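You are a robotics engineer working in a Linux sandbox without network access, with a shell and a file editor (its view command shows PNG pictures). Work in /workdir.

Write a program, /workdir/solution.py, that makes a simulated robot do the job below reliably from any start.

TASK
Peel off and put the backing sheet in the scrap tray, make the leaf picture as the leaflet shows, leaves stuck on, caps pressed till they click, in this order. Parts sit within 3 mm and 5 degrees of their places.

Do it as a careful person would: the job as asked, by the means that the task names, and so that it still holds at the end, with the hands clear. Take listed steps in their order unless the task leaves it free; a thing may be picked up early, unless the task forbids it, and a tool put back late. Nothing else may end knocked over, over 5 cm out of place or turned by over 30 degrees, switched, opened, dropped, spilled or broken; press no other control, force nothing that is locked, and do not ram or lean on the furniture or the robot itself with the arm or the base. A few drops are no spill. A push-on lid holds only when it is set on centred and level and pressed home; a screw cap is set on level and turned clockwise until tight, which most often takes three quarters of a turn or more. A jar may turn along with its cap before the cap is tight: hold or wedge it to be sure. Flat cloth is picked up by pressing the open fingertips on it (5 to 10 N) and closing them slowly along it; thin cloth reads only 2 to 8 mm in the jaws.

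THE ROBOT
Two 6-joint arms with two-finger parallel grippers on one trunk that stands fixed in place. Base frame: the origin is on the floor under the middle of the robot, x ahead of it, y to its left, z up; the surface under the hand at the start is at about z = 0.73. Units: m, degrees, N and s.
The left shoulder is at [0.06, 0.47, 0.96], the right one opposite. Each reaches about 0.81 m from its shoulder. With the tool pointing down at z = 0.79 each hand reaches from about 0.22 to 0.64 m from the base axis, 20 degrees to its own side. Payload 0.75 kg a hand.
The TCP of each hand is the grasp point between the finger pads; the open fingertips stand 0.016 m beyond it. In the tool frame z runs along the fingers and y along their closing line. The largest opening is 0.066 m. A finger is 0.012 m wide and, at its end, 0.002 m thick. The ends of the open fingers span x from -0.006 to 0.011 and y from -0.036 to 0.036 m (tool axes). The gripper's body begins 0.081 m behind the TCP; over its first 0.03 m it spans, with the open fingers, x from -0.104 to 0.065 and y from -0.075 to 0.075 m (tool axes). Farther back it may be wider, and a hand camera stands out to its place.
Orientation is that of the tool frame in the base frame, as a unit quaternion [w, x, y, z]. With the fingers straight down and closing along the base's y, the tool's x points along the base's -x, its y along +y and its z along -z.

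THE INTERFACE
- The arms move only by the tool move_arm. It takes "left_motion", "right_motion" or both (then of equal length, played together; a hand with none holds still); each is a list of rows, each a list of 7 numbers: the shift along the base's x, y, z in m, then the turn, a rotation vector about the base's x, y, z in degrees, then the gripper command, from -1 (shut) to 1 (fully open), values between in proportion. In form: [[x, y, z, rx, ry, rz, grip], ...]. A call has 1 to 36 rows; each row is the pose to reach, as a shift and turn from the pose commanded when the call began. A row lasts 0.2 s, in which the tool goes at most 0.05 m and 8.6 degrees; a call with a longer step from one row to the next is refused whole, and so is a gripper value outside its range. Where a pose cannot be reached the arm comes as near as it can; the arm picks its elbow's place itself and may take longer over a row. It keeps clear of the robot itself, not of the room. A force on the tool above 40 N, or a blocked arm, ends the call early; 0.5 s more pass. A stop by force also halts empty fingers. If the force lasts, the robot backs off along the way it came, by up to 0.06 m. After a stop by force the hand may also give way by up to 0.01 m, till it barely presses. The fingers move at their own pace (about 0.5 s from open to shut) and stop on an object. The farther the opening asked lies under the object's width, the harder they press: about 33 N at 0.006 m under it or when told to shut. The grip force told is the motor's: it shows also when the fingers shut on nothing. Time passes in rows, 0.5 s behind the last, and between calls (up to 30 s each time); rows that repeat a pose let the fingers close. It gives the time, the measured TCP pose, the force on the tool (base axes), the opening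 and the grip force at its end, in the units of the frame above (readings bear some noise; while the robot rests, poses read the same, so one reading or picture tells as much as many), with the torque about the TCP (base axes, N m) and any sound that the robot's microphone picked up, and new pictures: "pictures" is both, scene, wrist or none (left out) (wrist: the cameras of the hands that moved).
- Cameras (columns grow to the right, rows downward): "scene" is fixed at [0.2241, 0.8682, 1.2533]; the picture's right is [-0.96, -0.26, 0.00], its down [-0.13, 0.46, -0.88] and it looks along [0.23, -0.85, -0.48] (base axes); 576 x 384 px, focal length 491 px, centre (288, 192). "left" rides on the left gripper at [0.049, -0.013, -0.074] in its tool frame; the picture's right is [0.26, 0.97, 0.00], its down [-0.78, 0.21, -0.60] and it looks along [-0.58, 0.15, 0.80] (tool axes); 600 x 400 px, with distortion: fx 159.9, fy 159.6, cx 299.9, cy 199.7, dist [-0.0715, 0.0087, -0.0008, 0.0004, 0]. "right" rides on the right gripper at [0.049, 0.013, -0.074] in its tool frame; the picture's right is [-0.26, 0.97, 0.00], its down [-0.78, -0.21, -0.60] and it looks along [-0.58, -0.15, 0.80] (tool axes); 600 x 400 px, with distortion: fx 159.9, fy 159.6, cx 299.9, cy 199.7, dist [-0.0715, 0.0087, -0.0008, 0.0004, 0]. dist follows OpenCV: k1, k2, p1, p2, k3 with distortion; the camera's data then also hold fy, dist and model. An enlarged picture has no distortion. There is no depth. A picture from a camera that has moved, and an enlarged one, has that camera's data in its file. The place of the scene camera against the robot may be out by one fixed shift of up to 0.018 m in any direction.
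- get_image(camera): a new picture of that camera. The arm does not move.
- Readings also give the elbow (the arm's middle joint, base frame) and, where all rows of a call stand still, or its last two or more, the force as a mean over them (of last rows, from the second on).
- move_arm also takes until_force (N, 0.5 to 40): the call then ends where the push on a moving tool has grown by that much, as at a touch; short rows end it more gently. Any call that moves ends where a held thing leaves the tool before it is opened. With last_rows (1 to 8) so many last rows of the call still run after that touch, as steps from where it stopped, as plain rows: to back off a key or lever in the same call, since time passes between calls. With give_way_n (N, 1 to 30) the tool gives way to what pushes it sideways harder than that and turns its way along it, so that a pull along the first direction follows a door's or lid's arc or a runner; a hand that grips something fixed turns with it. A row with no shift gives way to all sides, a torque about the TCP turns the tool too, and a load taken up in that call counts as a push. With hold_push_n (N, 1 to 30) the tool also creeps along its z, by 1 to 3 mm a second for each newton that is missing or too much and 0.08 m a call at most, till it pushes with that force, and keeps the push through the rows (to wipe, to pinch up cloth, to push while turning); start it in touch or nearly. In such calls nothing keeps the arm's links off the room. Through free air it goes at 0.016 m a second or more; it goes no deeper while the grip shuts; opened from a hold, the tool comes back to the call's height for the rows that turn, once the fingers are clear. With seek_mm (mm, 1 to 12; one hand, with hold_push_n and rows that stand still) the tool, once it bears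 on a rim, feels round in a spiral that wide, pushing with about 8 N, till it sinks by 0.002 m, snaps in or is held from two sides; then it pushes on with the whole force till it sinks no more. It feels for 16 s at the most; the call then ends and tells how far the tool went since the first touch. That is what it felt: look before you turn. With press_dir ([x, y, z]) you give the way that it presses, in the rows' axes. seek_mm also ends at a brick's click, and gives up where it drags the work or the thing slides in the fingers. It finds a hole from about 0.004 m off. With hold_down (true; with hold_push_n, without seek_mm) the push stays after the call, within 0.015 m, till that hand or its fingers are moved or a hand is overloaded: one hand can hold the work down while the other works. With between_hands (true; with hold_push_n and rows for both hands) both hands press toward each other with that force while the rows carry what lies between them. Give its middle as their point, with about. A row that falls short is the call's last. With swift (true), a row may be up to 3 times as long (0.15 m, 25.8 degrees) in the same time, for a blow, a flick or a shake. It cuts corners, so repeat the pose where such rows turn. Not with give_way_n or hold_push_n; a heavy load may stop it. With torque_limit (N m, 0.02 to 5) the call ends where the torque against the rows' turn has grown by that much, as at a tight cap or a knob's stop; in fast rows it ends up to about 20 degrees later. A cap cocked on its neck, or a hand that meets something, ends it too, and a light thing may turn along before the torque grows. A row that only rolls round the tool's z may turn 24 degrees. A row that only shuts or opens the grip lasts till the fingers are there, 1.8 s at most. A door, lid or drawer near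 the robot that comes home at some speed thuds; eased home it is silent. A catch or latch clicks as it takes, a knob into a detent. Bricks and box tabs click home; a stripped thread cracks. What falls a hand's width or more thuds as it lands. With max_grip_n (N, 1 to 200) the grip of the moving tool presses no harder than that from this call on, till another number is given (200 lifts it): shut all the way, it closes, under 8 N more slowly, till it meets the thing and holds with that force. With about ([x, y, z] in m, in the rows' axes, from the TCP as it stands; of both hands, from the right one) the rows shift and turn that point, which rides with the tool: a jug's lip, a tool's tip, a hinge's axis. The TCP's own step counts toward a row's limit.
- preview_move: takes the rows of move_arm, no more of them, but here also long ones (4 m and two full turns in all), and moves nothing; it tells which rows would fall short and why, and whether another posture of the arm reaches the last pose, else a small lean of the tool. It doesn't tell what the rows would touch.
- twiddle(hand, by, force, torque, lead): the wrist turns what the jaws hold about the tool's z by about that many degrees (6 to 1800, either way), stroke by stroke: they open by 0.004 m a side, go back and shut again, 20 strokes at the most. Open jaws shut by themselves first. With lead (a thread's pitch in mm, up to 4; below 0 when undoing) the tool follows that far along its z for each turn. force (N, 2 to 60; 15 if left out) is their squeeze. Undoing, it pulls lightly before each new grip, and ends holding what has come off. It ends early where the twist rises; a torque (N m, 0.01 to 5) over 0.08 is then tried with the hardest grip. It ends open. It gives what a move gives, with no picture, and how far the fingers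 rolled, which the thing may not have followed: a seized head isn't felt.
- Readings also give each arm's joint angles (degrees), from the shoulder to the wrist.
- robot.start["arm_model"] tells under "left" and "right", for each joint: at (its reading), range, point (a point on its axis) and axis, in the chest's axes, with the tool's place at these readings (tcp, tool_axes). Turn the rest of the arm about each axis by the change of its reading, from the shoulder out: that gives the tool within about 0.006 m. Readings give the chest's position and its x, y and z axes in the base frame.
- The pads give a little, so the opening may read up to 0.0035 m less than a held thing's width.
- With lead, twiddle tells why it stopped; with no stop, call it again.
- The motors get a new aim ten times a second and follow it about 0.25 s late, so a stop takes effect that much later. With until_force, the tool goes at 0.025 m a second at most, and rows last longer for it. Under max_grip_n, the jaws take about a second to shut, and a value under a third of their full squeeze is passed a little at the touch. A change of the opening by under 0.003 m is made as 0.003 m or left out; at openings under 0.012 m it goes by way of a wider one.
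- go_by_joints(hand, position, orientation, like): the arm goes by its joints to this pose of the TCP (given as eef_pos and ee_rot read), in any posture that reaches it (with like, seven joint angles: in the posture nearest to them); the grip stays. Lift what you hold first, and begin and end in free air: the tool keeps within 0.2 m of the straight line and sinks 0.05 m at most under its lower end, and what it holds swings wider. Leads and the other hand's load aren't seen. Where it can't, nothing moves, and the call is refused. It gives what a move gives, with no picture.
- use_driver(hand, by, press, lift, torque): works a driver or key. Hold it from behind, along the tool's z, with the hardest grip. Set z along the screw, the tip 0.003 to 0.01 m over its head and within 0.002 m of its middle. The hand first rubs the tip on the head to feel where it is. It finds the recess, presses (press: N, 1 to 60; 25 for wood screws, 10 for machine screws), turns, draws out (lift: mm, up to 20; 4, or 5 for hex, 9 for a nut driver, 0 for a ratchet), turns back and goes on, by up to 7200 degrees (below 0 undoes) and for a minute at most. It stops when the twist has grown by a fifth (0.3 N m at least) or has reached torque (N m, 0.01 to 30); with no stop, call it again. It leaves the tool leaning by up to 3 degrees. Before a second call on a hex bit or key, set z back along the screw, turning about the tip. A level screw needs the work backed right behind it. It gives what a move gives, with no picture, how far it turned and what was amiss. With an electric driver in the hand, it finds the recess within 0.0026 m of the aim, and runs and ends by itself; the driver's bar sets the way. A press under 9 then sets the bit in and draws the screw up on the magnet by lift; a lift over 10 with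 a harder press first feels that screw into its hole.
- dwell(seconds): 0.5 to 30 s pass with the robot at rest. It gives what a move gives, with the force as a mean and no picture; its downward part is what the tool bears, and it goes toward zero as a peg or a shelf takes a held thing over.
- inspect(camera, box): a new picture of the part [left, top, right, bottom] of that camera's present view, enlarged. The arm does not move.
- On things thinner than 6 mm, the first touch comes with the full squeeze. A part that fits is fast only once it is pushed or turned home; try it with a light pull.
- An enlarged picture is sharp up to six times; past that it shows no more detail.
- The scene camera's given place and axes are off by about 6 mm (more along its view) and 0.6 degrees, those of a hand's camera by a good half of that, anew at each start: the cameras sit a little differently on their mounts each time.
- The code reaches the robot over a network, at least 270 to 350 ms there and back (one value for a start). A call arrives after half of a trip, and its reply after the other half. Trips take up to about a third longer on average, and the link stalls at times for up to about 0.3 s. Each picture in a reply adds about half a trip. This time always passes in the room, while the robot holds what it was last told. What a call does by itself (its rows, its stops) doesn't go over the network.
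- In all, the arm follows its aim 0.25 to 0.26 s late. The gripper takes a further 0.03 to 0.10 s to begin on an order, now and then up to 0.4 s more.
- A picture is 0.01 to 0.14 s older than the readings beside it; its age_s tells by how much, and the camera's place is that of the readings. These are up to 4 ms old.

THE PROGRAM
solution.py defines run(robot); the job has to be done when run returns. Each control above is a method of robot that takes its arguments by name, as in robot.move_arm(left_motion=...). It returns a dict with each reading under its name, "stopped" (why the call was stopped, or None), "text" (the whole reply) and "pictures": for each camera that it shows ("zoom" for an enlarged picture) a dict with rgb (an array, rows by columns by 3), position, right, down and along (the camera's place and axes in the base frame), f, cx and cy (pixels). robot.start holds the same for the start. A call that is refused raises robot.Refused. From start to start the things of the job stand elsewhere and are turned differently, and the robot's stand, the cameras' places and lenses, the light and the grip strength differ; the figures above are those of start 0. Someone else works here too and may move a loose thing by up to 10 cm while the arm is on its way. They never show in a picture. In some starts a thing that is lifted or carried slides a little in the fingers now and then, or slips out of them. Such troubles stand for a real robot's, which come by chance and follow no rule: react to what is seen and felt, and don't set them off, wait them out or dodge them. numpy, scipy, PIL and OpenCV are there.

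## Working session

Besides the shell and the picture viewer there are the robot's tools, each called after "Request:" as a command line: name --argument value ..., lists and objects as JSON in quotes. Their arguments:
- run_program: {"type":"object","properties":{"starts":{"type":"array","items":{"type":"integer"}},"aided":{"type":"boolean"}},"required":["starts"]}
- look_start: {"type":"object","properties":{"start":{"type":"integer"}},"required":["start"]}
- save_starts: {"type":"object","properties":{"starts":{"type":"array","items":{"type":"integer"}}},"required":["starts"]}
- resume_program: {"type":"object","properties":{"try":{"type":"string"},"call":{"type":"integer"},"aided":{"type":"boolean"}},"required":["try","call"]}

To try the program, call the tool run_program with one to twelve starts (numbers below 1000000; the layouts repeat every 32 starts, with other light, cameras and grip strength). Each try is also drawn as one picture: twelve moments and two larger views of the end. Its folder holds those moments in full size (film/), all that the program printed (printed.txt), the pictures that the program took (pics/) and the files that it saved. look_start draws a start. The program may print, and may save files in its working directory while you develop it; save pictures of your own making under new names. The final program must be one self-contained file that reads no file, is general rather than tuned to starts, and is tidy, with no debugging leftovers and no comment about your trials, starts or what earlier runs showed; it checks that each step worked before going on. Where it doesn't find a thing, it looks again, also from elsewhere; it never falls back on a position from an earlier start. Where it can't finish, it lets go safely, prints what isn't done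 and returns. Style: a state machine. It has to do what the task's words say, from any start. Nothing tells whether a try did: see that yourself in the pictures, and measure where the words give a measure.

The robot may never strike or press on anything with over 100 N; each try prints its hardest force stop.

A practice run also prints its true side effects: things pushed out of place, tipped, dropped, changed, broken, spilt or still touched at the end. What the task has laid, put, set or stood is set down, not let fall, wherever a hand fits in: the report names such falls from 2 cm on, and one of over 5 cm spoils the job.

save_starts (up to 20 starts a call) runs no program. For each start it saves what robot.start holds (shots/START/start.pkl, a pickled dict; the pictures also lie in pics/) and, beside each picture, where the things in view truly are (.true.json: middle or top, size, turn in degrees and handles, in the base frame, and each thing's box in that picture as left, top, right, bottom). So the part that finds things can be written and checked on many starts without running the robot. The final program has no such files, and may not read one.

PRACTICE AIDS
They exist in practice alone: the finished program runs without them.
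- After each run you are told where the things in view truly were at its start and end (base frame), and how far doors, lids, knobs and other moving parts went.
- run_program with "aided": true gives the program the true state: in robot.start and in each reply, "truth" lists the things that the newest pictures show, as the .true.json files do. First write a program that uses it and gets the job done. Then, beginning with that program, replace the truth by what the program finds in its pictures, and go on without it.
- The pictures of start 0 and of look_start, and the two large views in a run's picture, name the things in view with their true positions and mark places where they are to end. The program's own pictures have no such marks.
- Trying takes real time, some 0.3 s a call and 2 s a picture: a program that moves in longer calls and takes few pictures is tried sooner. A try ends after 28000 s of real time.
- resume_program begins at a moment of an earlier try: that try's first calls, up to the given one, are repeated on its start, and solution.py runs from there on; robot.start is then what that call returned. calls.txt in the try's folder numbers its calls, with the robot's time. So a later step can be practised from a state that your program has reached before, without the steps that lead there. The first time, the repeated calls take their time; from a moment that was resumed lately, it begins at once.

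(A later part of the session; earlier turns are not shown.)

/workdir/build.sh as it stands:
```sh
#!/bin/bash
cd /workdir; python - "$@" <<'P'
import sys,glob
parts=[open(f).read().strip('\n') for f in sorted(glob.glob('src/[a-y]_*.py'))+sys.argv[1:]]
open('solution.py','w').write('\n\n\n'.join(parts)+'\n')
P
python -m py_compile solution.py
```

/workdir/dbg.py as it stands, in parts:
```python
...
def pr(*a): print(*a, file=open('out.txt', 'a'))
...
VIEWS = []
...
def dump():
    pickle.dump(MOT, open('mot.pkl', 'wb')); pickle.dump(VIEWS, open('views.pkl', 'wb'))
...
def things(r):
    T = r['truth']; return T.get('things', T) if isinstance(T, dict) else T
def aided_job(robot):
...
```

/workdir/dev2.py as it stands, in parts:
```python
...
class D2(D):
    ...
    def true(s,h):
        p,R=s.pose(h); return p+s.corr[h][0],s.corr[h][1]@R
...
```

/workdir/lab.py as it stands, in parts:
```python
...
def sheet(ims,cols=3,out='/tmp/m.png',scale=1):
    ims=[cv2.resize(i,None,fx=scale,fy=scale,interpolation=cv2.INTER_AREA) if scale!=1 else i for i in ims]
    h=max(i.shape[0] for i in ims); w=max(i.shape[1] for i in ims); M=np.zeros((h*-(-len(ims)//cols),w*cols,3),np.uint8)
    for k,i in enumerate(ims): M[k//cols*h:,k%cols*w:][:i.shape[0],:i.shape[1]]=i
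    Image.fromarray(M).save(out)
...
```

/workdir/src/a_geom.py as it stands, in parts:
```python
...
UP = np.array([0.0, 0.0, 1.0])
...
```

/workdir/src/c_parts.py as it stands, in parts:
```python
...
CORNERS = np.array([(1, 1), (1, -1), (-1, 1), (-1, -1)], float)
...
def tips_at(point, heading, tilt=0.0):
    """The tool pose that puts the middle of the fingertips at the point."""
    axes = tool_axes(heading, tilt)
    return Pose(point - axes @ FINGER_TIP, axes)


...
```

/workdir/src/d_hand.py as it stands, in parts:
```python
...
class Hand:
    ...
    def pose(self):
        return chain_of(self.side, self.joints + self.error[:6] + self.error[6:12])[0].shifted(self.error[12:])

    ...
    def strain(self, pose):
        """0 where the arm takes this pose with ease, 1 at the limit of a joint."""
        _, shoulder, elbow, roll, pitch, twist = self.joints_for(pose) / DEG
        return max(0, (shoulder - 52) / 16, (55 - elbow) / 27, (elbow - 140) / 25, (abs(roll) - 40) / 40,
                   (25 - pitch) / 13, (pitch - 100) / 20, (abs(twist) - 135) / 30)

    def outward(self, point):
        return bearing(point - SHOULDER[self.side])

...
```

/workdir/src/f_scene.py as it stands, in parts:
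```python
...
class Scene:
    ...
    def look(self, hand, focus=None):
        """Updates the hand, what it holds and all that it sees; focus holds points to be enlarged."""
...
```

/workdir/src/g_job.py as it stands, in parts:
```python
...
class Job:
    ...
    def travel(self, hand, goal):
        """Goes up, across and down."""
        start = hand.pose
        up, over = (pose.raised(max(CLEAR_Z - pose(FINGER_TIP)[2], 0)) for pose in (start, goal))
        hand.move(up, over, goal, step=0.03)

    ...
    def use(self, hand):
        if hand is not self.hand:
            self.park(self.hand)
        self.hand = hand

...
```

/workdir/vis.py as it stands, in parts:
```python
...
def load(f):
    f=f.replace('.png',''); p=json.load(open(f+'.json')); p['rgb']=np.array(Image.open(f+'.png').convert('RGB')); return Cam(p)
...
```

```bash
cd /workdir && cat src/d_hand.py src/g_job.py
```

```text
# ---------------------------------------------------------------- the hands

OFFSET_SIGMA = np.array([1.2, 1.2, 1.8, 3.0, 2.0, 2.5]) * DEG
PLAY_SIGMA = np.array([0.08, 0.2, 0.2, 0.25, 0.3, 0.4]) * DEG
SHIFT_SIGMA = np.array([0.005, 0.005, 0.002])
SCATTER = np.array([0.055, 0.13, 0.25, 0.1, 0.18, 0.12]) * DEG
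STIFFNESS = np.array([2.5, 4.5, 4.8, 1.2, 2.6, 1.0]) / DEG
FINGER_BOX = [210, 100, 390, 220]


class Link:
    """The robot and its newest readings."""

    def __init__(self, robot):
        self.robot = robot
        self.readings = dict(robot.start)

    def call(self, control, **arguments):
        reply = getattr(self.robot, control)(**arguments)
        self.readings.update(reply)
        return reply


def friction(joints):
    """How far each joint trails its aim while it slides."""
    reach = np.sin(joints[1] + 0.2) + np.sin(joints[1] + joints[2])
    return np.array([0.12, 0.2 + 0.43 * reach, 0.5, 0.17, 0.25, 0.12]) * DEG - 0.8 * SCATTER


def heading_of(pose):
    return bearing(np.cross(pose.R[:, 1], UP))


def between(start, end, share):
    """A pose on the way from start to end; the hand never turns through facing the robot."""
    a, b = heading_of(start), heading_of(end)
    first, last = turn(-UP * a) @ start.R, turn(-UP * b) @ end.R
    rest = turn(share * turn_of(last @ first.T)) @ first
    return Pose(start.p + share * (end.p - start.p), turn(UP * (a + share * (b - a))) @ rest)


class Hand:
    """One arm with its gripper and camera.

    The joints' readings are off by a fixed part and by play; both are estimated from pictures, so that
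    pose is where the tool truly is. Friction makes each joint trail its aim; lag holds by how much, for
    either direction, and is learnt from the readings."""

    def __init__(self, link, side):
        self.link, self.side = link, side
        self.mount, self.wide = None, None
        self.error = np.zeros(15)
        self.covariance = np.diag(np.r_[OFFSET_SIGMA, PLAY_SIGMA, SHIFT_SIGMA] ** 2)
        self.joints = joints_of(side, self._read_pose())
        self.aim = self.joints.copy()
        self.sag = np.zeros(6)
        self.grip = 1.0
        self.held, self.hold = None, None

    def reading(self, name):
        return self.link.readings[f"{self.side}_{name}"]

    def _read_pose(self):
        return Pose(self.reading("eef_pos"), Rotation.from_quat(np.roll(self.reading("ee_rot"), -1)).as_matrix())

    @property
    def gap(self):
        return self.reading("finger_gap")

    @property
    def pose(self):
        return chain_of(self.side, self.joints + self.error[:6] + self.error[6:12])[0].shifted(self.error[12:])

    def joints_for(self, pose):
        return joints_of(self.side, pose.shifted(-self.error[12:])) - self.error[:6] - self.error[6:12]

    def strain(self, pose):
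        """0 where the arm takes this pose with ease, 1 at the limit of a joint."""
        _, shoulder, elbow, roll, pitch, twist = self.joints_for(pose) / DEG
        return max(0, (shoulder - 52) / 16, (55 - elbow) / 27, (elbow - 140) / 25, (abs(roll) - 40) / 40,
                   (25 - pitch) / 13, (pitch - 100) / 20, (abs(twist) - 135) / 30)

    def outward(self, point):
        return bearing(point - SHOULDER[self.side])

    def _moved_to(self, joints):
        """Takes new joint readings; the further a joint went, the less is known of its play."""
        travel = np.abs(joints - self.joints)
        kept = np.exp(-travel / (3 * DEG))
        fade = np.r_[np.ones(6), kept, np.ones(3)]
        noise = np.r_[travel * 0.002 * DEG, PLAY_SIGMA ** 2 * (1 - kept ** 2), np.zeros(3)]
        self.error *= fade
        self.covariance = self.covariance * np.outer(fade, fade) + np.diag(noise)
        self.joints = joints

    def _play(self, aims, **options):
        """Runs rows that take the joints' aim through these values."""
        start = chain_of(self.side, self.aim)[0]
        twists = [chain_of(self.side, aim)[0] - start for aim in aims]
        rows = [[*map(float, t[:3]), *map(float, t[3:] / DEG), float(self.grip)] for t in twists]
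        reply = self.link.call("move_arm", **{f"{self.side}_motion": rows}, **options)
        self._moved_to(joints_of(self.side, self._read_pose()))
        self.aim = self.joints.copy() if reply["stopped"] else aims[-1]
        return reply

    def _drive(self, path, trust, loads=0.0, **options):
        """Takes the joints along the path, aiming ahead of each moving one by its friction and its load."""
        here, aims = self.joints, []
        lead = np.zeros(6)
        for joints in path:
            going = np.abs(joints - here) > 0.01 * DEG
            lead = np.where(going, np.sign(joints - here) * friction(joints), lead)
            here = np.where(going, joints, here)
            aims.append(here + self.sag + lead)
        reply = self._play(aims + loads / STIFFNESS, **options)
        if not reply["stopped"]:
            self.sag += trust * (here - self.joints)
        return reply

    def move(self, *goals, step=0.02):
        """Goes along straight lines through the goals, easing into the last."""
        path, start = [], self.pose
        for goal in goals:
            swing = abs(heading_of(goal) - heading_of(start)) + norm(goal.R[2] - start.R[2])
            count = int(max(norm(goal.p - start.p) / step, swing / (6 * DEG))) + 1
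            shares = np.r_[np.arange(1, count), count - np.array([0.4, 0.12, 0])] / count
            path += [self.joints_for(between(start, goal, share)) for share in shares]
            start = goal
        for rows in np.array_split(path, len(path) // 25 + 1):
            self._drive(rows, 0.9)

    def miss(self, goal, point, weights):
        """The weighted shift of a point of the tool, and turn, that are left to go."""
        return np.r_[goal(point) - self.pose(point), (goal - self.pose)[3:]] / weights

    def nudge(self, goal, point, weights):
        """One small step toward the goal, made with as few joints as will do: each brings its scatter."""
        pose, jacobian = chain_of(self.side, self.joints)
        effect = np.vstack([jacobian[:3] + np.cross(jacobian[3:].T, pose.R @ point).T, jacobian[3:]]) / weights[:, None]
        wanted, best = self.miss(goal, point, weights), (np.inf, None)
        for used in np.ndindex((2,) * 6):
            columns = effect * used
            step = np.linalg.solve(columns.T @ columns + 1000 * np.eye(6), columns.T @ wanted)
            left = norm(wanted - effect @ step)
            cost = left ** 2 + 100 * max(left - 0.7, 0) + norm(columns * SCATTER) ** 2
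            if cost < best[0]:
                best = (cost, step)
        return self._drive([self.joints + best[1]], 0.35)

    def settle(self, goal, point=FINGER_TIP, across=0.0007, height=0.001, angle=1.0 * DEG, tries=10):
        """Steps a point of the tool to the goal, within these tolerances."""
        weights = np.array([across, across, height, angle, angle, angle])
        for _ in range(tries):
            if norm(self.miss(goal, point, weights)) < 1:
                return True
            self.nudge(goal, point, weights)
        return norm(self.miss(goal, point, weights)) < 1

    def press(self, goal, point, force, rows=8, **options):
        """Goes toward the goal and then builds up a downward push at a point of the tool."""
        start = self.pose
        path = [self.joints_for(between(start, goal, share)) for share in np.minimum(np.arange(1, rows + 1) / 3, 1)]
        pose, jacobian = chain_of(self.side, path[-1])
        load = jacobian.T @ np.r_[-UP, np.cross(pose.R @ point, -UP)]
        return self._drive(path, 0, np.outer(force * np.clip((np.arange(rows) - 2) / (rows - 4), 0, 1), load), **options)

    def open_to(self, gap):
        self.grip = 2 * gap / OPENING - 1
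        return self.relax()

    def relax(self):
        return self._drive([self.joints] * 2, 0)

    def _placed(self, view):
        view.pose = self.pose @ self.mount.pose @ Pose(R=self.wide.told.R.T @ view.told.R)
        for solid in finger_solids(self.gap):
            view.hide(self.pose(solid))
        return view

    def picture(self):
        self.wide = View(self._drive([self.joints], 0, pictures="wrist")["pictures"][self.side])
        self.mount = self.mount or Body(self._read_pose().inverse() @ self.wide.told, spread_of(0.003, 0.004))
        return self._placed(self.wide)

    def zoom(self, points):
        """An enlarged picture that shows the points; it follows a plain picture from the same place."""
        pixels = self.wide.project(points)
        low, high = pixels.min(0), pixels.max(0)
        half = np.clip(np.max((high - low) / self.wide.size) * 0.5, 1 / 12, 0.5) * self.wide.size
        middle = np.clip((low + high) / 2, half, self.wide.size - half)
        box = [int(v) for v in np.r_[middle - half, middle + half]]
        return self._placed(View(self.link.call("inspect", camera=self.side, box=box)["pictures"]["zoom"]))

    def calibrate(self):
        """Finds how the camera sits on the hand, from where it sees the fingertips."""
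        view = View(self.link.call("inspect", camera=self.side, box=FINGER_BOX)["pictures"]["zoom"])
        view.pose = self.mount.pose @ Pose(R=self.wide.told.R.T @ view.told.R)
        mount, fingers = Body(self.mount.pose, self.mount.spread), Body(Pose(), None, finger_shape(self.gap))
        fit_edges([view], [fingers], mount)
        if fingers.match > 0.6:
            self.mount = mount
        return fingers.match > 0.6

    def fit(self, views, bodies, screens=()):
        """Fits the bodies and this hand's own pose to its views."""
        jacobian = chain_of(self.side, self.joints)[1]
        root = np.linalg.cholesky(self.covariance)
        carrier = Body(self.pose, np.hstack([jacobian, jacobian, np.eye(6, 3)]) @ root)
        step, covariance = fit_edges(views, bodies, carrier, screens)
        self.error += root @ step
        self.covariance = root @ covariance @ root.T + np.diag(np.r_[np.zeros(6), (0.25 * PLAY_SIGMA) ** 2, np.zeros(3)])
# ---------------------------------------------------------------- the job

CLEAR_Z = 0.805
ORIGIN = np.zeros(3)


class Setback(Exception):
    """A step didn't work."""


class Job:
    def __init__(self, robot):
        self.link = Link(robot)
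        self.hands = self.left, self.right = [Hand(self.link, side) for side in SHOULDER]
        self.scene = Scene()

    def park(self, hand):
        self.travel(hand, Pose((0.28, SHOULDER[hand.side][1] * 0.95, 0.98), tool_axes(0)))

    def travel(self, hand, goal):
        """Goes up, across and down."""
        start = hand.pose
        up, over = (pose.raised(max(CLEAR_Z - pose(FINGER_TIP)[2], 0)) for pose in (start, goal))
        hand.move(up, over, goal, step=0.03)

    def reach_for(self, part, tool, gap=OPENING):
        """Brings the open fingers round the part."""
        hand, scene = self.hand, self.scene
        hand.open_to(gap)
        self.travel(hand, (part.pose @ tool).raised(0.035))
        for height in (0.012, 0):
            part.loosen(lying(0.002, 2 * DEG))
            scene.look(hand, part.corners(0.004))
            if part.match < FOUND:
                raise Setback(f"the {part.name} isn't where it was")
            hand.move((part.pose @ tool).raised(height + 0.002))
            hand.settle((part.pose @ tool).raised(height), across=0.0012, height=0.001 + height / 5, angle=1.5 * DEG)

    def take(self, part):
        hand = self.hand
        hand.open_to(0)
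        hand.held, hand.hold = part, hand.pose.inverse() @ part.pose
        self.scene.loose.remove(part)

    def let_go(self, gap=OPENING):
        hand = self.hand
        hand.relax()
        part, pose = hand.held, hand.pose @ hand.hold
        hand.open_to(gap)
        hand.held = None
        return pose

    def peel(self):
        scene, hand = self.scene, self.right
        self.hand = hand

        def at_tab(base, lean):
            axes = base.R @ turn(lean * along(-np.pi / 4)) @ tool_axes(-np.pi / 4)
            return Pose(base(TAB_AT + UP * 0.011) - axes @ FINGER_TIP, axes)

        lean = min(np.arange(-10, 46, 2.5) * DEG, key=lambda a: hand.strain(at_tab(scene.panel.pose, a)) + 1.2 * a)
        pr('lean', lean / DEG, hand.strain(at_tab(scene.panel.pose, lean)))
        hand.open_to(0.03)
        self.travel(hand, at_tab(scene.panel.pose, lean).raised(0.035))
        scene.look(hand)
        hand.move(at_tab(scene.panel.pose, lean).raised(0.003))
        hand.settle(at_tab(scene.panel.pose, lean), across=0.0015, height=0.0015, angle=2 * DEG)
        scene.look(hand)
        r = hand.open_to(0)
        pr('shut', hand.gap, tw(hand.pose - at_tab(scene.panel.pose, lean)), hand.reading('contact_force'), tru(hand.link.call('get_image', camera='scene'), 'backing', 'foil'))
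        hand.move(hand.pose.raised(0.04))
        pr('lifted', hand.gap, tru(hand.link.call('get_image', camera='scene'), 'backing', 'foil'))
        floor = Pose.flat(*scene.tray.pose.p[:2], TRAY_FLOOR_Z, scene.tray.pose.yaw)
        lean = min(np.arange(-10, 46, 2.5) * DEG, key=lambda a: hand.strain(at_tab(floor, a)) + 1.2 * a)
        hand.move(at_tab(floor, lean).raised(0.045))
        scene.look(hand)
        pr('over', lean / DEG, hand.gap, tru(hand.link.call('get_image', camera='scene'), 'backing', 'foil'))
        hand.move(at_tab(floor, lean).raised(0.008))
        hand.settle(at_tab(floor, lean).raised(0.005), across=0.002, height=0.002, angle=2 * DEG)
        hand.open_to(0.03)
        hand.move(hand.pose.raised(0.04))
        scene.lay(scene.sheet, floor, 0.005, 3 * DEG)
        scene.panel.loosen(lying(0.003, 2 * DEG))
        scene.look(hand)
        pr('put', tru(hand.link.call('get_image', camera='scene'), 'backing', 'foil'))

    def lay_leaf(self, leaf):
        scene = self.scene
        grasp = best_grasp(self.hands, leaf_holds(leaf), leaf.pose, scene.panel.pose @ leaf.place)
        self.use(grasp.hand)
        hand = self.hand
        self.reach_for(leaf, grasp.tool)
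        self.take(leaf)
        leaf.slack = spread_of(0.002, 4 * DEG)
        scene.look(hand, leaf.corners(0.004))
        pr('held', hand.gap, tw(hand.hold.inverse() - grasp.tool), leaf.match)

        def above(height):
            return (scene.panel.pose @ leaf.place @ hand.hold.inverse()).raised(height)

        hand.move(hand.pose.raised(CARRY), above(CARRY))
        for height in (0.009, 0.003):
            scene.look(hand, (hand.pose @ hand.hold)(np.c_[CORNERS * 0.034, np.zeros(4)]))
            pr('carried', hand.gap, tw(hand.hold.inverse() - grasp.tool), leaf.match)
            if height > 0.005:
                hand.move(above(height + 0.002))
            hand.settle(above(height), hand.hold.p, across=0.0008, height=0.001 + height / 5)
        hand.press(above(0), hand.hold.p, self.leaf_force)
        pr('pressed', tw(hand.pose - above(0)), hand.reading('contact_force'))
        scene.lay(leaf, self.let_go(), 0.002)
        hand.move(hand.pose.raised(0.02))
        leaf.pose = scene.panel.pose @ leaf.place
        scene.look(hand, leaf.corners(0.004))
        pr('PLACED', leaf.name, tw(leaf.pose - scene.panel.pose @ leaf.place), leaf.match)
        hand.open_to(0)
        top = pads_at(leaf.pose.p, heading_of(hand.pose), np.pi - hand.pose.lean, 0.0001)
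        hand.move(top.raised(0.005))
        hand.settle(top.raised(0.003), across=0.002, height=0.0015, angle=3 * DEG)
        hand.press(top.raised(-0.0005), FINGER_TIP, 12)
        self.link.call("dwell", seconds=1.5)
        pr('stick', tw(hand.pose - top), hand.reading('contact_force'))
        hand.relax()
        hand.move(top.raised(0.025))
        hand.open_to(OPENING)
        scene.look(hand, leaf.corners(0.004))
        pr('STUCK', leaf.name, tw(leaf.pose - scene.panel.pose @ leaf.place), leaf.match)

    def use(self, hand):
        if hand is not self.hand:
            self.park(self.hand)
        self.hand = hand

    def lay_frame(self):
        scene, frame = self.scene, self.scene.frame
        grasp = best_grasp(self.hands, frame_holds(), frame.pose, scene.panel.pose.raised(FRAME_THICK))
        self.use(grasp.hand)
        hand = self.hand
        pr('grasp', grasp.cost, tw(np.r_[grasp.tool.p, 0, np.pi - grasp.tool.lean, heading_of(grasp.tool)]))
        self.reach_for(frame, grasp.tool, 0.026)
        self.take(frame)
        frame.slack = spread_of(0.002, 2 * DEG)
        scene.look(hand)
        pr('held', hand.gap, tw(hand.hold.inverse() - grasp.tool), frame.match)

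        def above(height):
            return (scene.panel.pose.raised(FRAME_THICK) @ hand.hold.inverse()).raised(height)

        hand.move(hand.pose.raised(0.01))
        scene.look(hand)
        pr('lifted', hand.gap, tw(hand.hold.inverse() - grasp.tool), frame.match)
        hand.move(hand.pose.raised(0.028), above(0.03))
        for height in (0.021, 0.018):
            scene.look(hand)
            pr('carried', hand.gap, tw(hand.hold.inverse() - grasp.tool), frame.match)
            ok = hand.settle(above(height), hand.hold.p, across=0.0006, height=0.0015, angle=0.5 * DEG)
            pr('settled', ok, tw(hand.pose @ hand.hold - scene.panel.pose.raised(FRAME_THICK)))
        for height in (0.011, 0.005, 0):
            hand.press(above(height), hand.hold.p, 4)
            pr('down', height, tw(hand.pose @ hand.hold - scene.panel.pose.raised(FRAME_THICK)), hand.reading('contact_force'))
        self.let_go(0.022)
        hand.move(hand.pose.raised(0.03))
        scene.loose.remove(scene.panel)
        scene.lay(frame, scene.panel.pose.raised(FRAME_THICK))
        frame.spread = spread_of(0.003, 2 * DEG)
        scene.look(hand)
        pr('FRAME', tw(frame.pose - scene.panel.pose.raised(FRAME_THICK)), frame.match, now(self, 'frame', 'foil', 'inked'))
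```

```bash
cd /workdir && cat dbg.py exp.py lab.py tab.py
```

```text
# ======== dev helpers
import pickle, time
np.set_printoptions(precision=2, suppress=True, linewidth=220)
def pr(*a): print(*a, file=open('out.txt', 'a'))
def tw(x): return np.r_[x[:3] * 1e3, x[3:] / DEG]
def tru(r, *names):
    T = r.get('truth') or []
    if isinstance(T, dict): T = T.get('things', T)
    return [(t['name'][:7], t['centre'], t['yaw'], t['tilt']) for t in T if 'centre' in t and any(n in t['name'] for n in names)]
MOT = []
_play0 = Hand._play
def _play1(self, aims, **o):
    q0, a0 = self.joints, self.aim
    r = _play0(self, aims, **o)
    MOT.append(dict(side=self.side, q0=q0, a0=a0, aims=np.array(aims), q=self.joints, F=np.r_[self.reading('contact_force'), self.reading('ft_torque')], t=r['time_s'], qr=self.reading('joint angles'), stop=r['stopped']))
    extra = [l for l in r['text'].split('\n') if not l.startswith(('left_', 'right_', 'chest', 'time_s', 'left joints', 'right joints', 'stops so far'))]
    if extra or r['stopped']: pr('   REPLY', r['time_s'], extra, r['stopped'])
    return r
Hand._play = _play1
VIEWS = []
def keep(tag, view, *bodies):
    VIEWS.append((tag, dict(rgb=view.rgb, focal=view.focal, centre=view.centre, dist=view.dist, size=view.size, p=view.pose.p, R=view.pose.R, hidden=np.packbits(view.hidden)),
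                  [b.edges_in(view, bodies).points for b in bodies]))
def dump():
    pickle.dump(MOT, open('mot.pkl', 'wb')); pickle.dump(VIEWS, open('views.pkl', 'wb'))
_look0 = Scene.look
def _look1(self, hand, *a, **k):
    p0 = hand.pose; views = _look0(self, hand, *a, **k); B = [self.mat, *self.loose] + ([hand.held] if hand.held else [])
    for v in views: keep(len(VIEWS), v, *B)
    pr('      look', len(VIEWS) - 1, hand.side[0], tw(hand.pose - p0), ' '.join('%s %.2f/%d' % (b.name[:5], b.match, b.in_sight) for b in B if b.in_sight > 10))
    return views
Scene.look = _look1
def things(r):
    T = r['truth']; return T.get('things', T) if isinstance(T, dict) else T
def aided_job(robot):
    job = Job(robot); S = job.scene
    t = [t for t in things(robot.start) if t['name'] == 'picture work board'][0]
    P = Pose.flat(t['centre'][0] + 0.06, t['centre'][1], PANEL_Z)
    S.mat.pose = Pose.flat(*P.p[:2], S.mat.rest_z); S.lay(S.panel, P, .001, .01); S.lay(S.frame, Pose.flat(*(P.p + [0, .25, .001]), 2 * DEG), .001, .01)
    S.lay(S.tray, Pose.flat(P.p[0], P.p[1] - .245, TRAY_RIM_Z), .001, .01)
    for leaf, y, yaw in zip(S.leaves, (.045, .135, -.135, -.045), (-12, 15, 8, -20)): S.lay(leaf, Pose.flat(P.p[0] - .17, P.p[1] + y, .753, yaw * DEG), .001, .02)
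    job.park(job.right)
    for h, dy in ((job.left, .08), (job.right, -.12)):
        at = P.p + [-.13, dy, .12]; job.travel(h, tips_at(at, 0, 10 * DEG)); S.look(h); pr('calib', h.calibrate()); S.look(h)
        if h is job.left: job.park(h)
    job.hand = job.right
    return job
def resumed_job(robot, P, side):
    job = Job(robot); S = job.scene; P = Pose.flat(*P, PANEL_Z)
    S.mat.pose = Pose.flat(*P.p[:2], S.mat.rest_z); S.lay(S.panel, P, .004, .02)
    job.hand = h = job.left if side == 'left' else job.right
    h.open_to(OPENING); job.travel(h, tips_at(P.p + [-.13, .08 if side == 'left' else -.12, .12], 0, 10 * DEG)); S.look(h); pr('calib', h.calibrate()); S.look(h)
    return job
def now(job, *names): return tru(job.link.call('get_image', camera='scene'), *names)
def run(robot):
    try:
        job = aided_job(robot); job.peel()
        for leaf in job.scene.leaves:
            job.leaf_force = 1; job.lay_leaf(leaf)
        job.lay_frame()
        job.park(job.hand)
    finally: dump()
import glob,pickle,json,time
for _f in sorted(glob.glob('/workdir/src/[a-y]_*.py')): exec(compile(open(_f).read(),_f,'exec'))
from PIL import Image
np.set_printoptions(precision=2,suppress=True,linewidth=200)
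def readpose(r,h):
    q=r[h+'_ee_rot']; return Pose(r[h+'_eef_pos'],Rotation.from_quat([*q[1:],q[0]]).as_matrix())
def show(view,bodies=(),hid=True,k=1):
    im=view.rgb.copy()
    if hid:
        cs,_=cv2.findContours(view.hidden,cv2.RETR_LIST,cv2.CHAIN_APPROX_SIMPLE); cv2.drawContours(im,cs,-1,(0,120,255))
    if k!=1: im=cv2.resize(im,None,fx=k,fy=k,interpolation=cv2.INTER_CUBIC)
    for b,col in zip(bodies,[(255,0,255),(0,255,0),(255,255,0),(0,255,255),(255,0,0)]*3):
        e=b.shape(b.pose.inverse()(view.pose.p)).placed(b.pose); uv=view.project(e.points)
        for u in (uv[view.shows(uv)]+0.5)*k-0.5: cv2.circle(im,(int(u[0]*8+.5),int(u[1]*8+.5)),7,col,-1,cv2.LINE_AA,3)
    return im
def sheet(ims,cols=3,out='/tmp/m.png',scale=1):
    ims=[cv2.resize(i,None,fx=scale,fy=scale,interpolation=cv2.INTER_AREA) if scale!=1 else i for i in ims]
    h=max(i.shape[0] for i in ims); w=max(i.shape[1] for i in ims); M=np.zeros((h*-(-len(ims)//cols),w*cols,3),np.uint8)
    for k,i in enumerate(ims): M[k//cols*h:,k%cols*w:][:i.shape[0],:i.shape[1]]=i
    Image.fromarray(M).save(out)
def tw(x): return np.r_[x[:3]*1e3,x[3:]/DEG]
def loadviews(run):
    out=[]
    for tag,d,pts in pickle.load(open(run+'/views.pkl','rb')):
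        v=View.__new__(View); v.rgb=d['rgb']; v.colour=v.rgb.astype(np.float32); v.focal,v.centre,v.dist,v.size=d['focal'],d['centre'],d['dist'],d['size']; v.pose=Pose(d['p'],d['R'])
        v.hidden=np.unpackbits(d['hidden'])[:v.size.prod()].reshape(v.size[::-1]); v.tag=tag; v.pts=pts; out.append(v)
    return out
def drawn(v,hid=False,dots=True):
    im=v.rgb.copy()
    if hid: cv2.drawContours(im,cv2.findContours(v.hidden,cv2.RETR_LIST,cv2.CHAIN_APPROX_SIMPLE)[0],-1,(0,120,255))
    for p,col in zip(v.pts*dots,[(255,0,255),(0,255,0),(255,255,0),(0,255,255),(255,0,0)]*5):
        uv=v.project(p)
        for u in uv[v.shows(uv)]: cv2.circle(im,(int(u[0]*8+.5),int(u[1]*8+.5)),6,col,-1,cv2.LINE_AA,3)
    cv2.putText(im,str(v.tag),(4,14),0,.5,(0,0,0),3); cv2.putText(im,str(v.tag),(4,14),0,.5,(255,255,255),1)
    return im
def nominal_mount(side):
    s = 1 if side == "left" else -1
    u, _, v = np.linalg.svd(np.array([[0.2564 * s, 0.9666, 0], [-0.7758, 0.2056 * s, -0.5966],
                                      [-0.5765, 0.1533 * s, 0.8025]]).T)
    return Pose((0.0486, -0.0129 * s, -0.074), u @ v)


import json,pickle,numpy as np,glob
for s in range(32):
    th={}
    for c in ['scene','left','right']:
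        try: T=json.load(open(f'shots/{s}/pics/000_{c}.true.json'))['things']
        except: continue
        for t in T:
            if 'centre' in t: th[(t['name'],tuple(t['centre']))]=t
    d=pickle.load(open(f'shots/{s}/start.pkl','rb'))
    print('==',s,'L',d['left_eef_pos'],'R',d['right_eef_pos'],'cam',d['pictures']['scene']['position'], d['pictures']['scene']['f'])
    by={}
    for (n,c),t in th.items(): by.setdefault(n,[]).append((c,t['yaw']))
    for n in sorted(by): print('   ',n,' '.join(f"{list(c)}/{y:.0f}" for c,y in sorted(by[n],key=lambda a:a[0][1])))
```

View /workdir/start0/pics/000_scene.png

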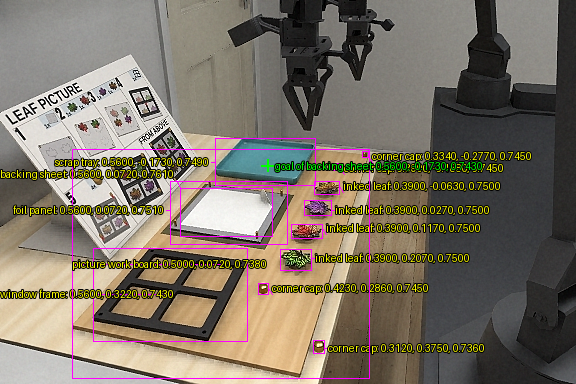

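```bash
cd /workdir && cat > caps.py <<'E'
import json,pickle,numpy as np
for s in range(32):
    th={}
    for c in ['scene','left','right']:
        try: T=json.load(open(f'shots/{s}/pics/000_{c}.true.json'))['things']
        except: continue
        for t in T:
            if 'centre' in t: th[(t['name'],tuple(t['centre']))]=t
    b=[t for (n,c),t in th.items() if n=='picture work board'][0]
    d=pickle.load(open(f'shots/{s}/start.pkl','rb'))
    caps=[t for (n,c),t in th.items() if 'cap' in n]
    print(s,'P(%.2f,%.3f)'%(b['centre'][0]+.06,b['centre'][1]),' '.join('(%d,%d,%d|%d)'%(*np.round(np.array(t['centre'])*1000),t['tilt']) for t in sorted(caps,key=lambda t:t['centre'][1])), 'L',np.round(d['left_eef_pos'],2),'R',np.round(d['right_eef_pos'],2))
print(caps[0])
E
python caps.py; ls runs | tail -5
```

```text
0 P(0.56,0.072) (334,-277,745|0) (390,-188,745|0) (423,286,745|0) (312,375,736|0) L [0.37 0.19 1.01] R [ 0.34 -0.08  1.01]
1 P(0.51,0.022) (386,-296,745|0) (282,-37,745|0) (282,346,745|0) (296,395,736|0) L [0.32 0.15 1.03] R [ 0.28 -0.08  1.06]
2 P(0.56,0.072) (473,-299,736|0) (377,-257,745|0) (363,292,745|0) (373,410,745|0) L [0.35 0.23 0.98] R [ 0.28 -0.07  1.05]
3 P(0.56,0.122) (360,-163,745|0) (391,-88,745|0) (316,242,736|0) (369,362,745|0) L [0.42 0.28 1.04] R [ 0.34 -0.08  0.98]
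4 P(0.51,0.072) (290,-169,745|0) (263,-34,737|88) (261,36,736|0) (368,451,736|180) L [0.32 0.16 1.06] R [ 0.33 -0.11  1.05]
5 P(0.51,0.022) (286,-334,745|0) (289,-213,745|0) (279,134,745|0) (315,363,745|0) L [0.38 0.18 0.98] R [ 0.27 -0.1   1.06]
6 P(0.51,0.022) (287,-221,745|0) (262,-44,736|0) (261,114,737|88) (334,213,745|0) L [0.33 0.11 0.99] R [ 0.27 -0.1   1.06]
7 P(0.51,0.022) (304,-311,745|0) (305,-232,745|0) (334,357,745|0) (315,395,736|0) L [0.33 0.13 1.05] R [ 0.33 -0.13  1.04]
8 P(0.56,-0.028) (406,-378,745|0) (330,6,745|0) (381,303,745|0) (437,324,745|0) L [0.32 0.16 1.07] R [ 0.32 -0.16  1.05]
9 P(0.56,-0.028) (385,-369,745|0) (342,-308,745|0) (311,138,736|0) (358,221,745|0) L [0.28 0.08 1.06] R [ 0.36 -0.21  1.03]
10 P(0.61,0.072) (391,-247,745|0) (450,-157,745|0) (360,102,736|0) (452,389,745|0) L [0.39 0.16 0.98] R [ 0.32 -0.14  1.01]
11 P(0.46,0.122) (267,-125,745|0) (226,123,745|0) (284,322,745|0) (299,362,745|0) L [0.38 0.28 1.04] R [ 0.29 -0.02  1.02]
12 P(0.46,0.072) (216,-240,739|34) (270,-200,745|0) (210,247,736|0) (294,398,745|0) L [0.31 0.18 1.06] R [ 0.28 -0.05  1.07]
13 P(0.56,-0.028) (431,-362,745|0) (335,-308,745|0) (315,179,736|0) (388,278,745|0) L [0.28 0.07 1.07] R [ 0.33 -0.13  1.04]
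14 P(0.51,0.072) (325,-231,745|0) (303,-193,745|0) (263,-3,736|0) (291,430,745|0) L [0.38 0.17 0.99] R [ 0.37 -0.19  0.99]
15 P(0.61,0.122) (456,-182,745|0) (377,-23,745|0) (366,145,736|0) (363,181,736|0) L [0.35 0.23 0.99] R [ 0.34 -0.08  1.  ]
16 P(0.51,0.022) (313,-281,745|0) (278,-125,745|0) (287,227,745|0) (357,346,745|0) L [0.41 0.24 1.01] R [ 0.28 -0.08  1.05]
17 P(0.51,-0.028) (301,-329,745|0) (304,-240,745|0) (282,72,745|0) (295,258,745|0) L [0.28 0.08 1.05] R [ 0.39 -0.25  0.98]
18 P(0.51,0.022) (376,-246,745|0) (294,-203,745|0) (388,318,745|0) (349,361,745|0) L [0.32 0.15 1.06] R [ 0.33 -0.13  1.05]
19 P(0.51,0.022) (353,-352,736|0) (261,-24,736|0) (277,40,745|0) (281,103,745|0) L [0.26 0.12 1.07] R [ 0.33 -0.13  1.  ]
20 P(0.46,-0.028) (294,-370,745|0) (252,-226,745|0) (208,-70,736|0) (309,299,745|0) L [0.28 0.07 1.05] R [ 0.4  -0.31  1.01]
21 P(0.56,0.022) (436,-246,745|0) (343,-211,745|0) (332,202,745|0) (406,348,745|0) L [0.37 0.18 0.98] R [ 0.31 -0.17  1.05]
22 P(0.51,0.122) (365,-219,745|0) (384,-134,745|0) (262,379,736|0) (296,396,745|0) L [0.42 0.28 1.04] R [ 0.29 -0.02  0.95]
23 P(0.51,0.022) (334,-348,736|0) (363,-286,745|0) (260,-18,737|88) (306,393,736|0) L [0.45 0.26 0.97] R [ 0.32 -0.14  1.06]
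24 P(0.51,-0.078) (296,-403,745|0) (381,-278,745|0) (262,19,736|0) (330,163,745|0) L [0.34 0.08 1.  ] R [ 0.35 -0.22  1.  ]
25 P(0.56,-0.078) (354,-422,745|0) (428,-408,745|0) (360,154,745|0) (414,183,745|0) L [0.35 0.05 1.  ] R [ 0.36 -0.21  1.04]
26 P(0.51,0.072) (385,-223,745|0) (279,-208,745|0) (300,286,745|0) (318,443,736|0) L [0.35 0.23 1.05] R [ 0.34 -0.08  0.97]
27 P(0.51,0.022) (334,-332,745|0) (261,100,736|0) (382,256,745|0) (320,336,745|0) L [0.39 0.14 0.97] R [ 0.32 -0.14  1.  ]
28 P(0.46,-0.028) (248,-301,745|0) (206,-113,736|180) (275,188,745|0) (229,309,745|0) L [0.33 0.13 1.03] R [ 0.32 -0.14  1.05]
29 P(0.46,-0.028) (317,-305,745|0) (217,-178,736|0) (216,108,739|34) (258,312,745|0) L [0.34 0.11 0.99] R [ 0.42 -0.25  1.01]
30 P(0.51,-0.028) (330,-361,745|0) (382,-311,745|0) (261,174,736|0) (291,224,745|0) L [0.34 0.09 1.01] R [ 0.37 -0.19  1.02]
31 P(0.51,0.022) (302,-300,745|0) (359,-294,745|0) (296,262,745|0) (349,361,745|0) L [0.33 0.13 0.99] R [ 0.27 -0.1   1.07]
{'name': 'corner cap', 'centre': [0.349, 0.361, 0.745], 'size': [0.015, 0.015, 0.012], 'yaw': 97.0, 'tilt': 0, 'foot_top_z': [0.739, 0.751], 'box': [504, 87, 517, 97]}
026_start5
027_start5
028_start11
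028_start4
028_start5
```

```bash
cd /workdir && python - <<'E'
from lab import *
ims=[]
for s in (0,12,15):
    d=pickle.load(open(f'shots/{s}/start.pkl','rb'))
    ims+=[d['pictures'][c]['rgb'] for c in ('left','right','scene')]
sheet(ims,3)
E
```

```text
(no output)
```

View /tmp/m.png

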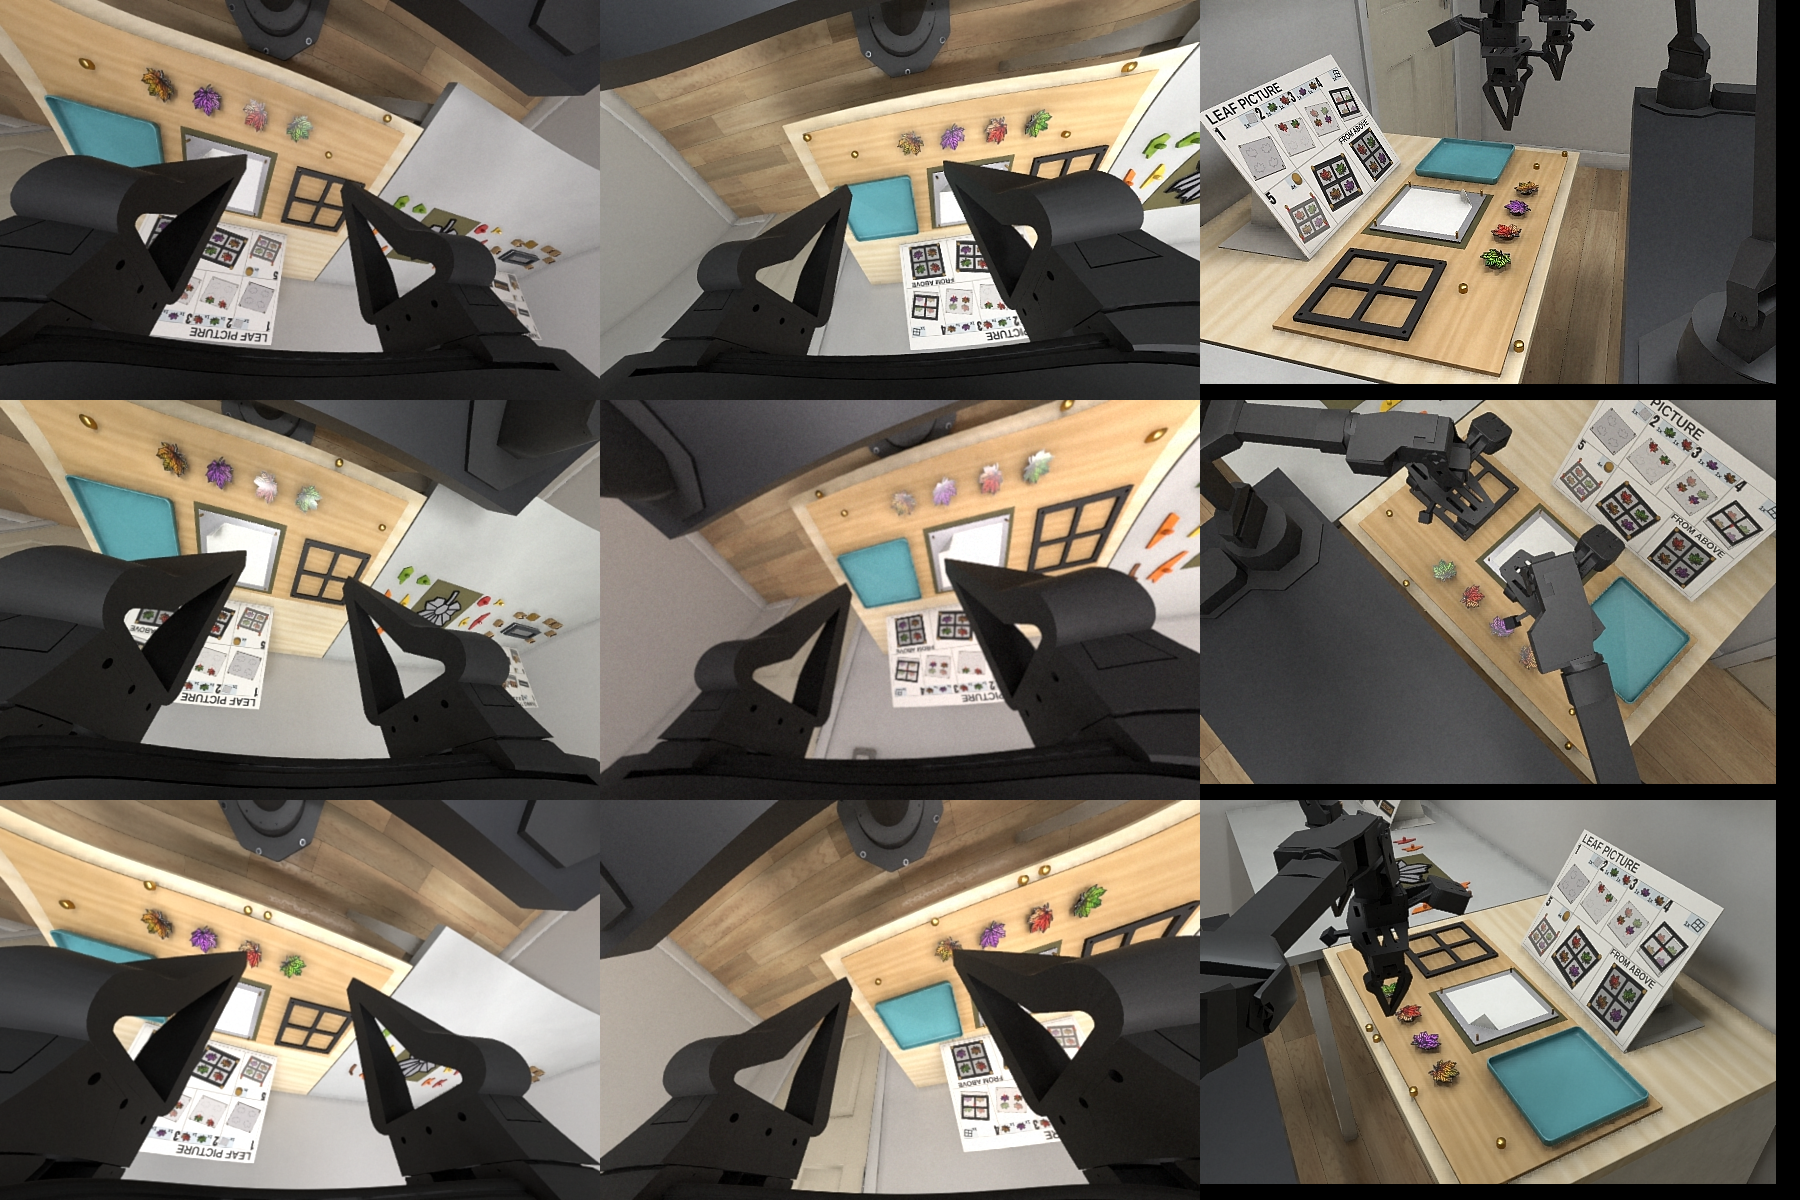

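```bash
cd /workdir && cat > exp.py <<'E'
def run(robot):
    try:
        job = aided_job(robot); S = job.scene
        caps = [t for t in things(robot.start) if 'cap' in t['name'] and 'centre' in t]
        for t in sorted(caps, key=lambda t: t['centre'][1]):
            c = np.array(t['centre']); h = job.left if c[1] > S.panel.pose.p[1] * 0.3 else job.right
            job.use(h); pr(t, h.side)
            for hd, ht in ((np.clip(h.outward(c), -1, 1), 0.05), (np.clip(h.outward(c), -1, 1), 0.022)):
                g = tips_at(c + UP * ht, hd, 0); pr('strain', h.strain(g))
                job.travel(h, g); S.look(h, c + np.c_[CORNERS * 0.016, np.zeros(4)]); VIEWS[-1][1]['cap'] = t
    finally: dump()
E
./build.sh dbg.py exp.py
```

```text
(no output)
```

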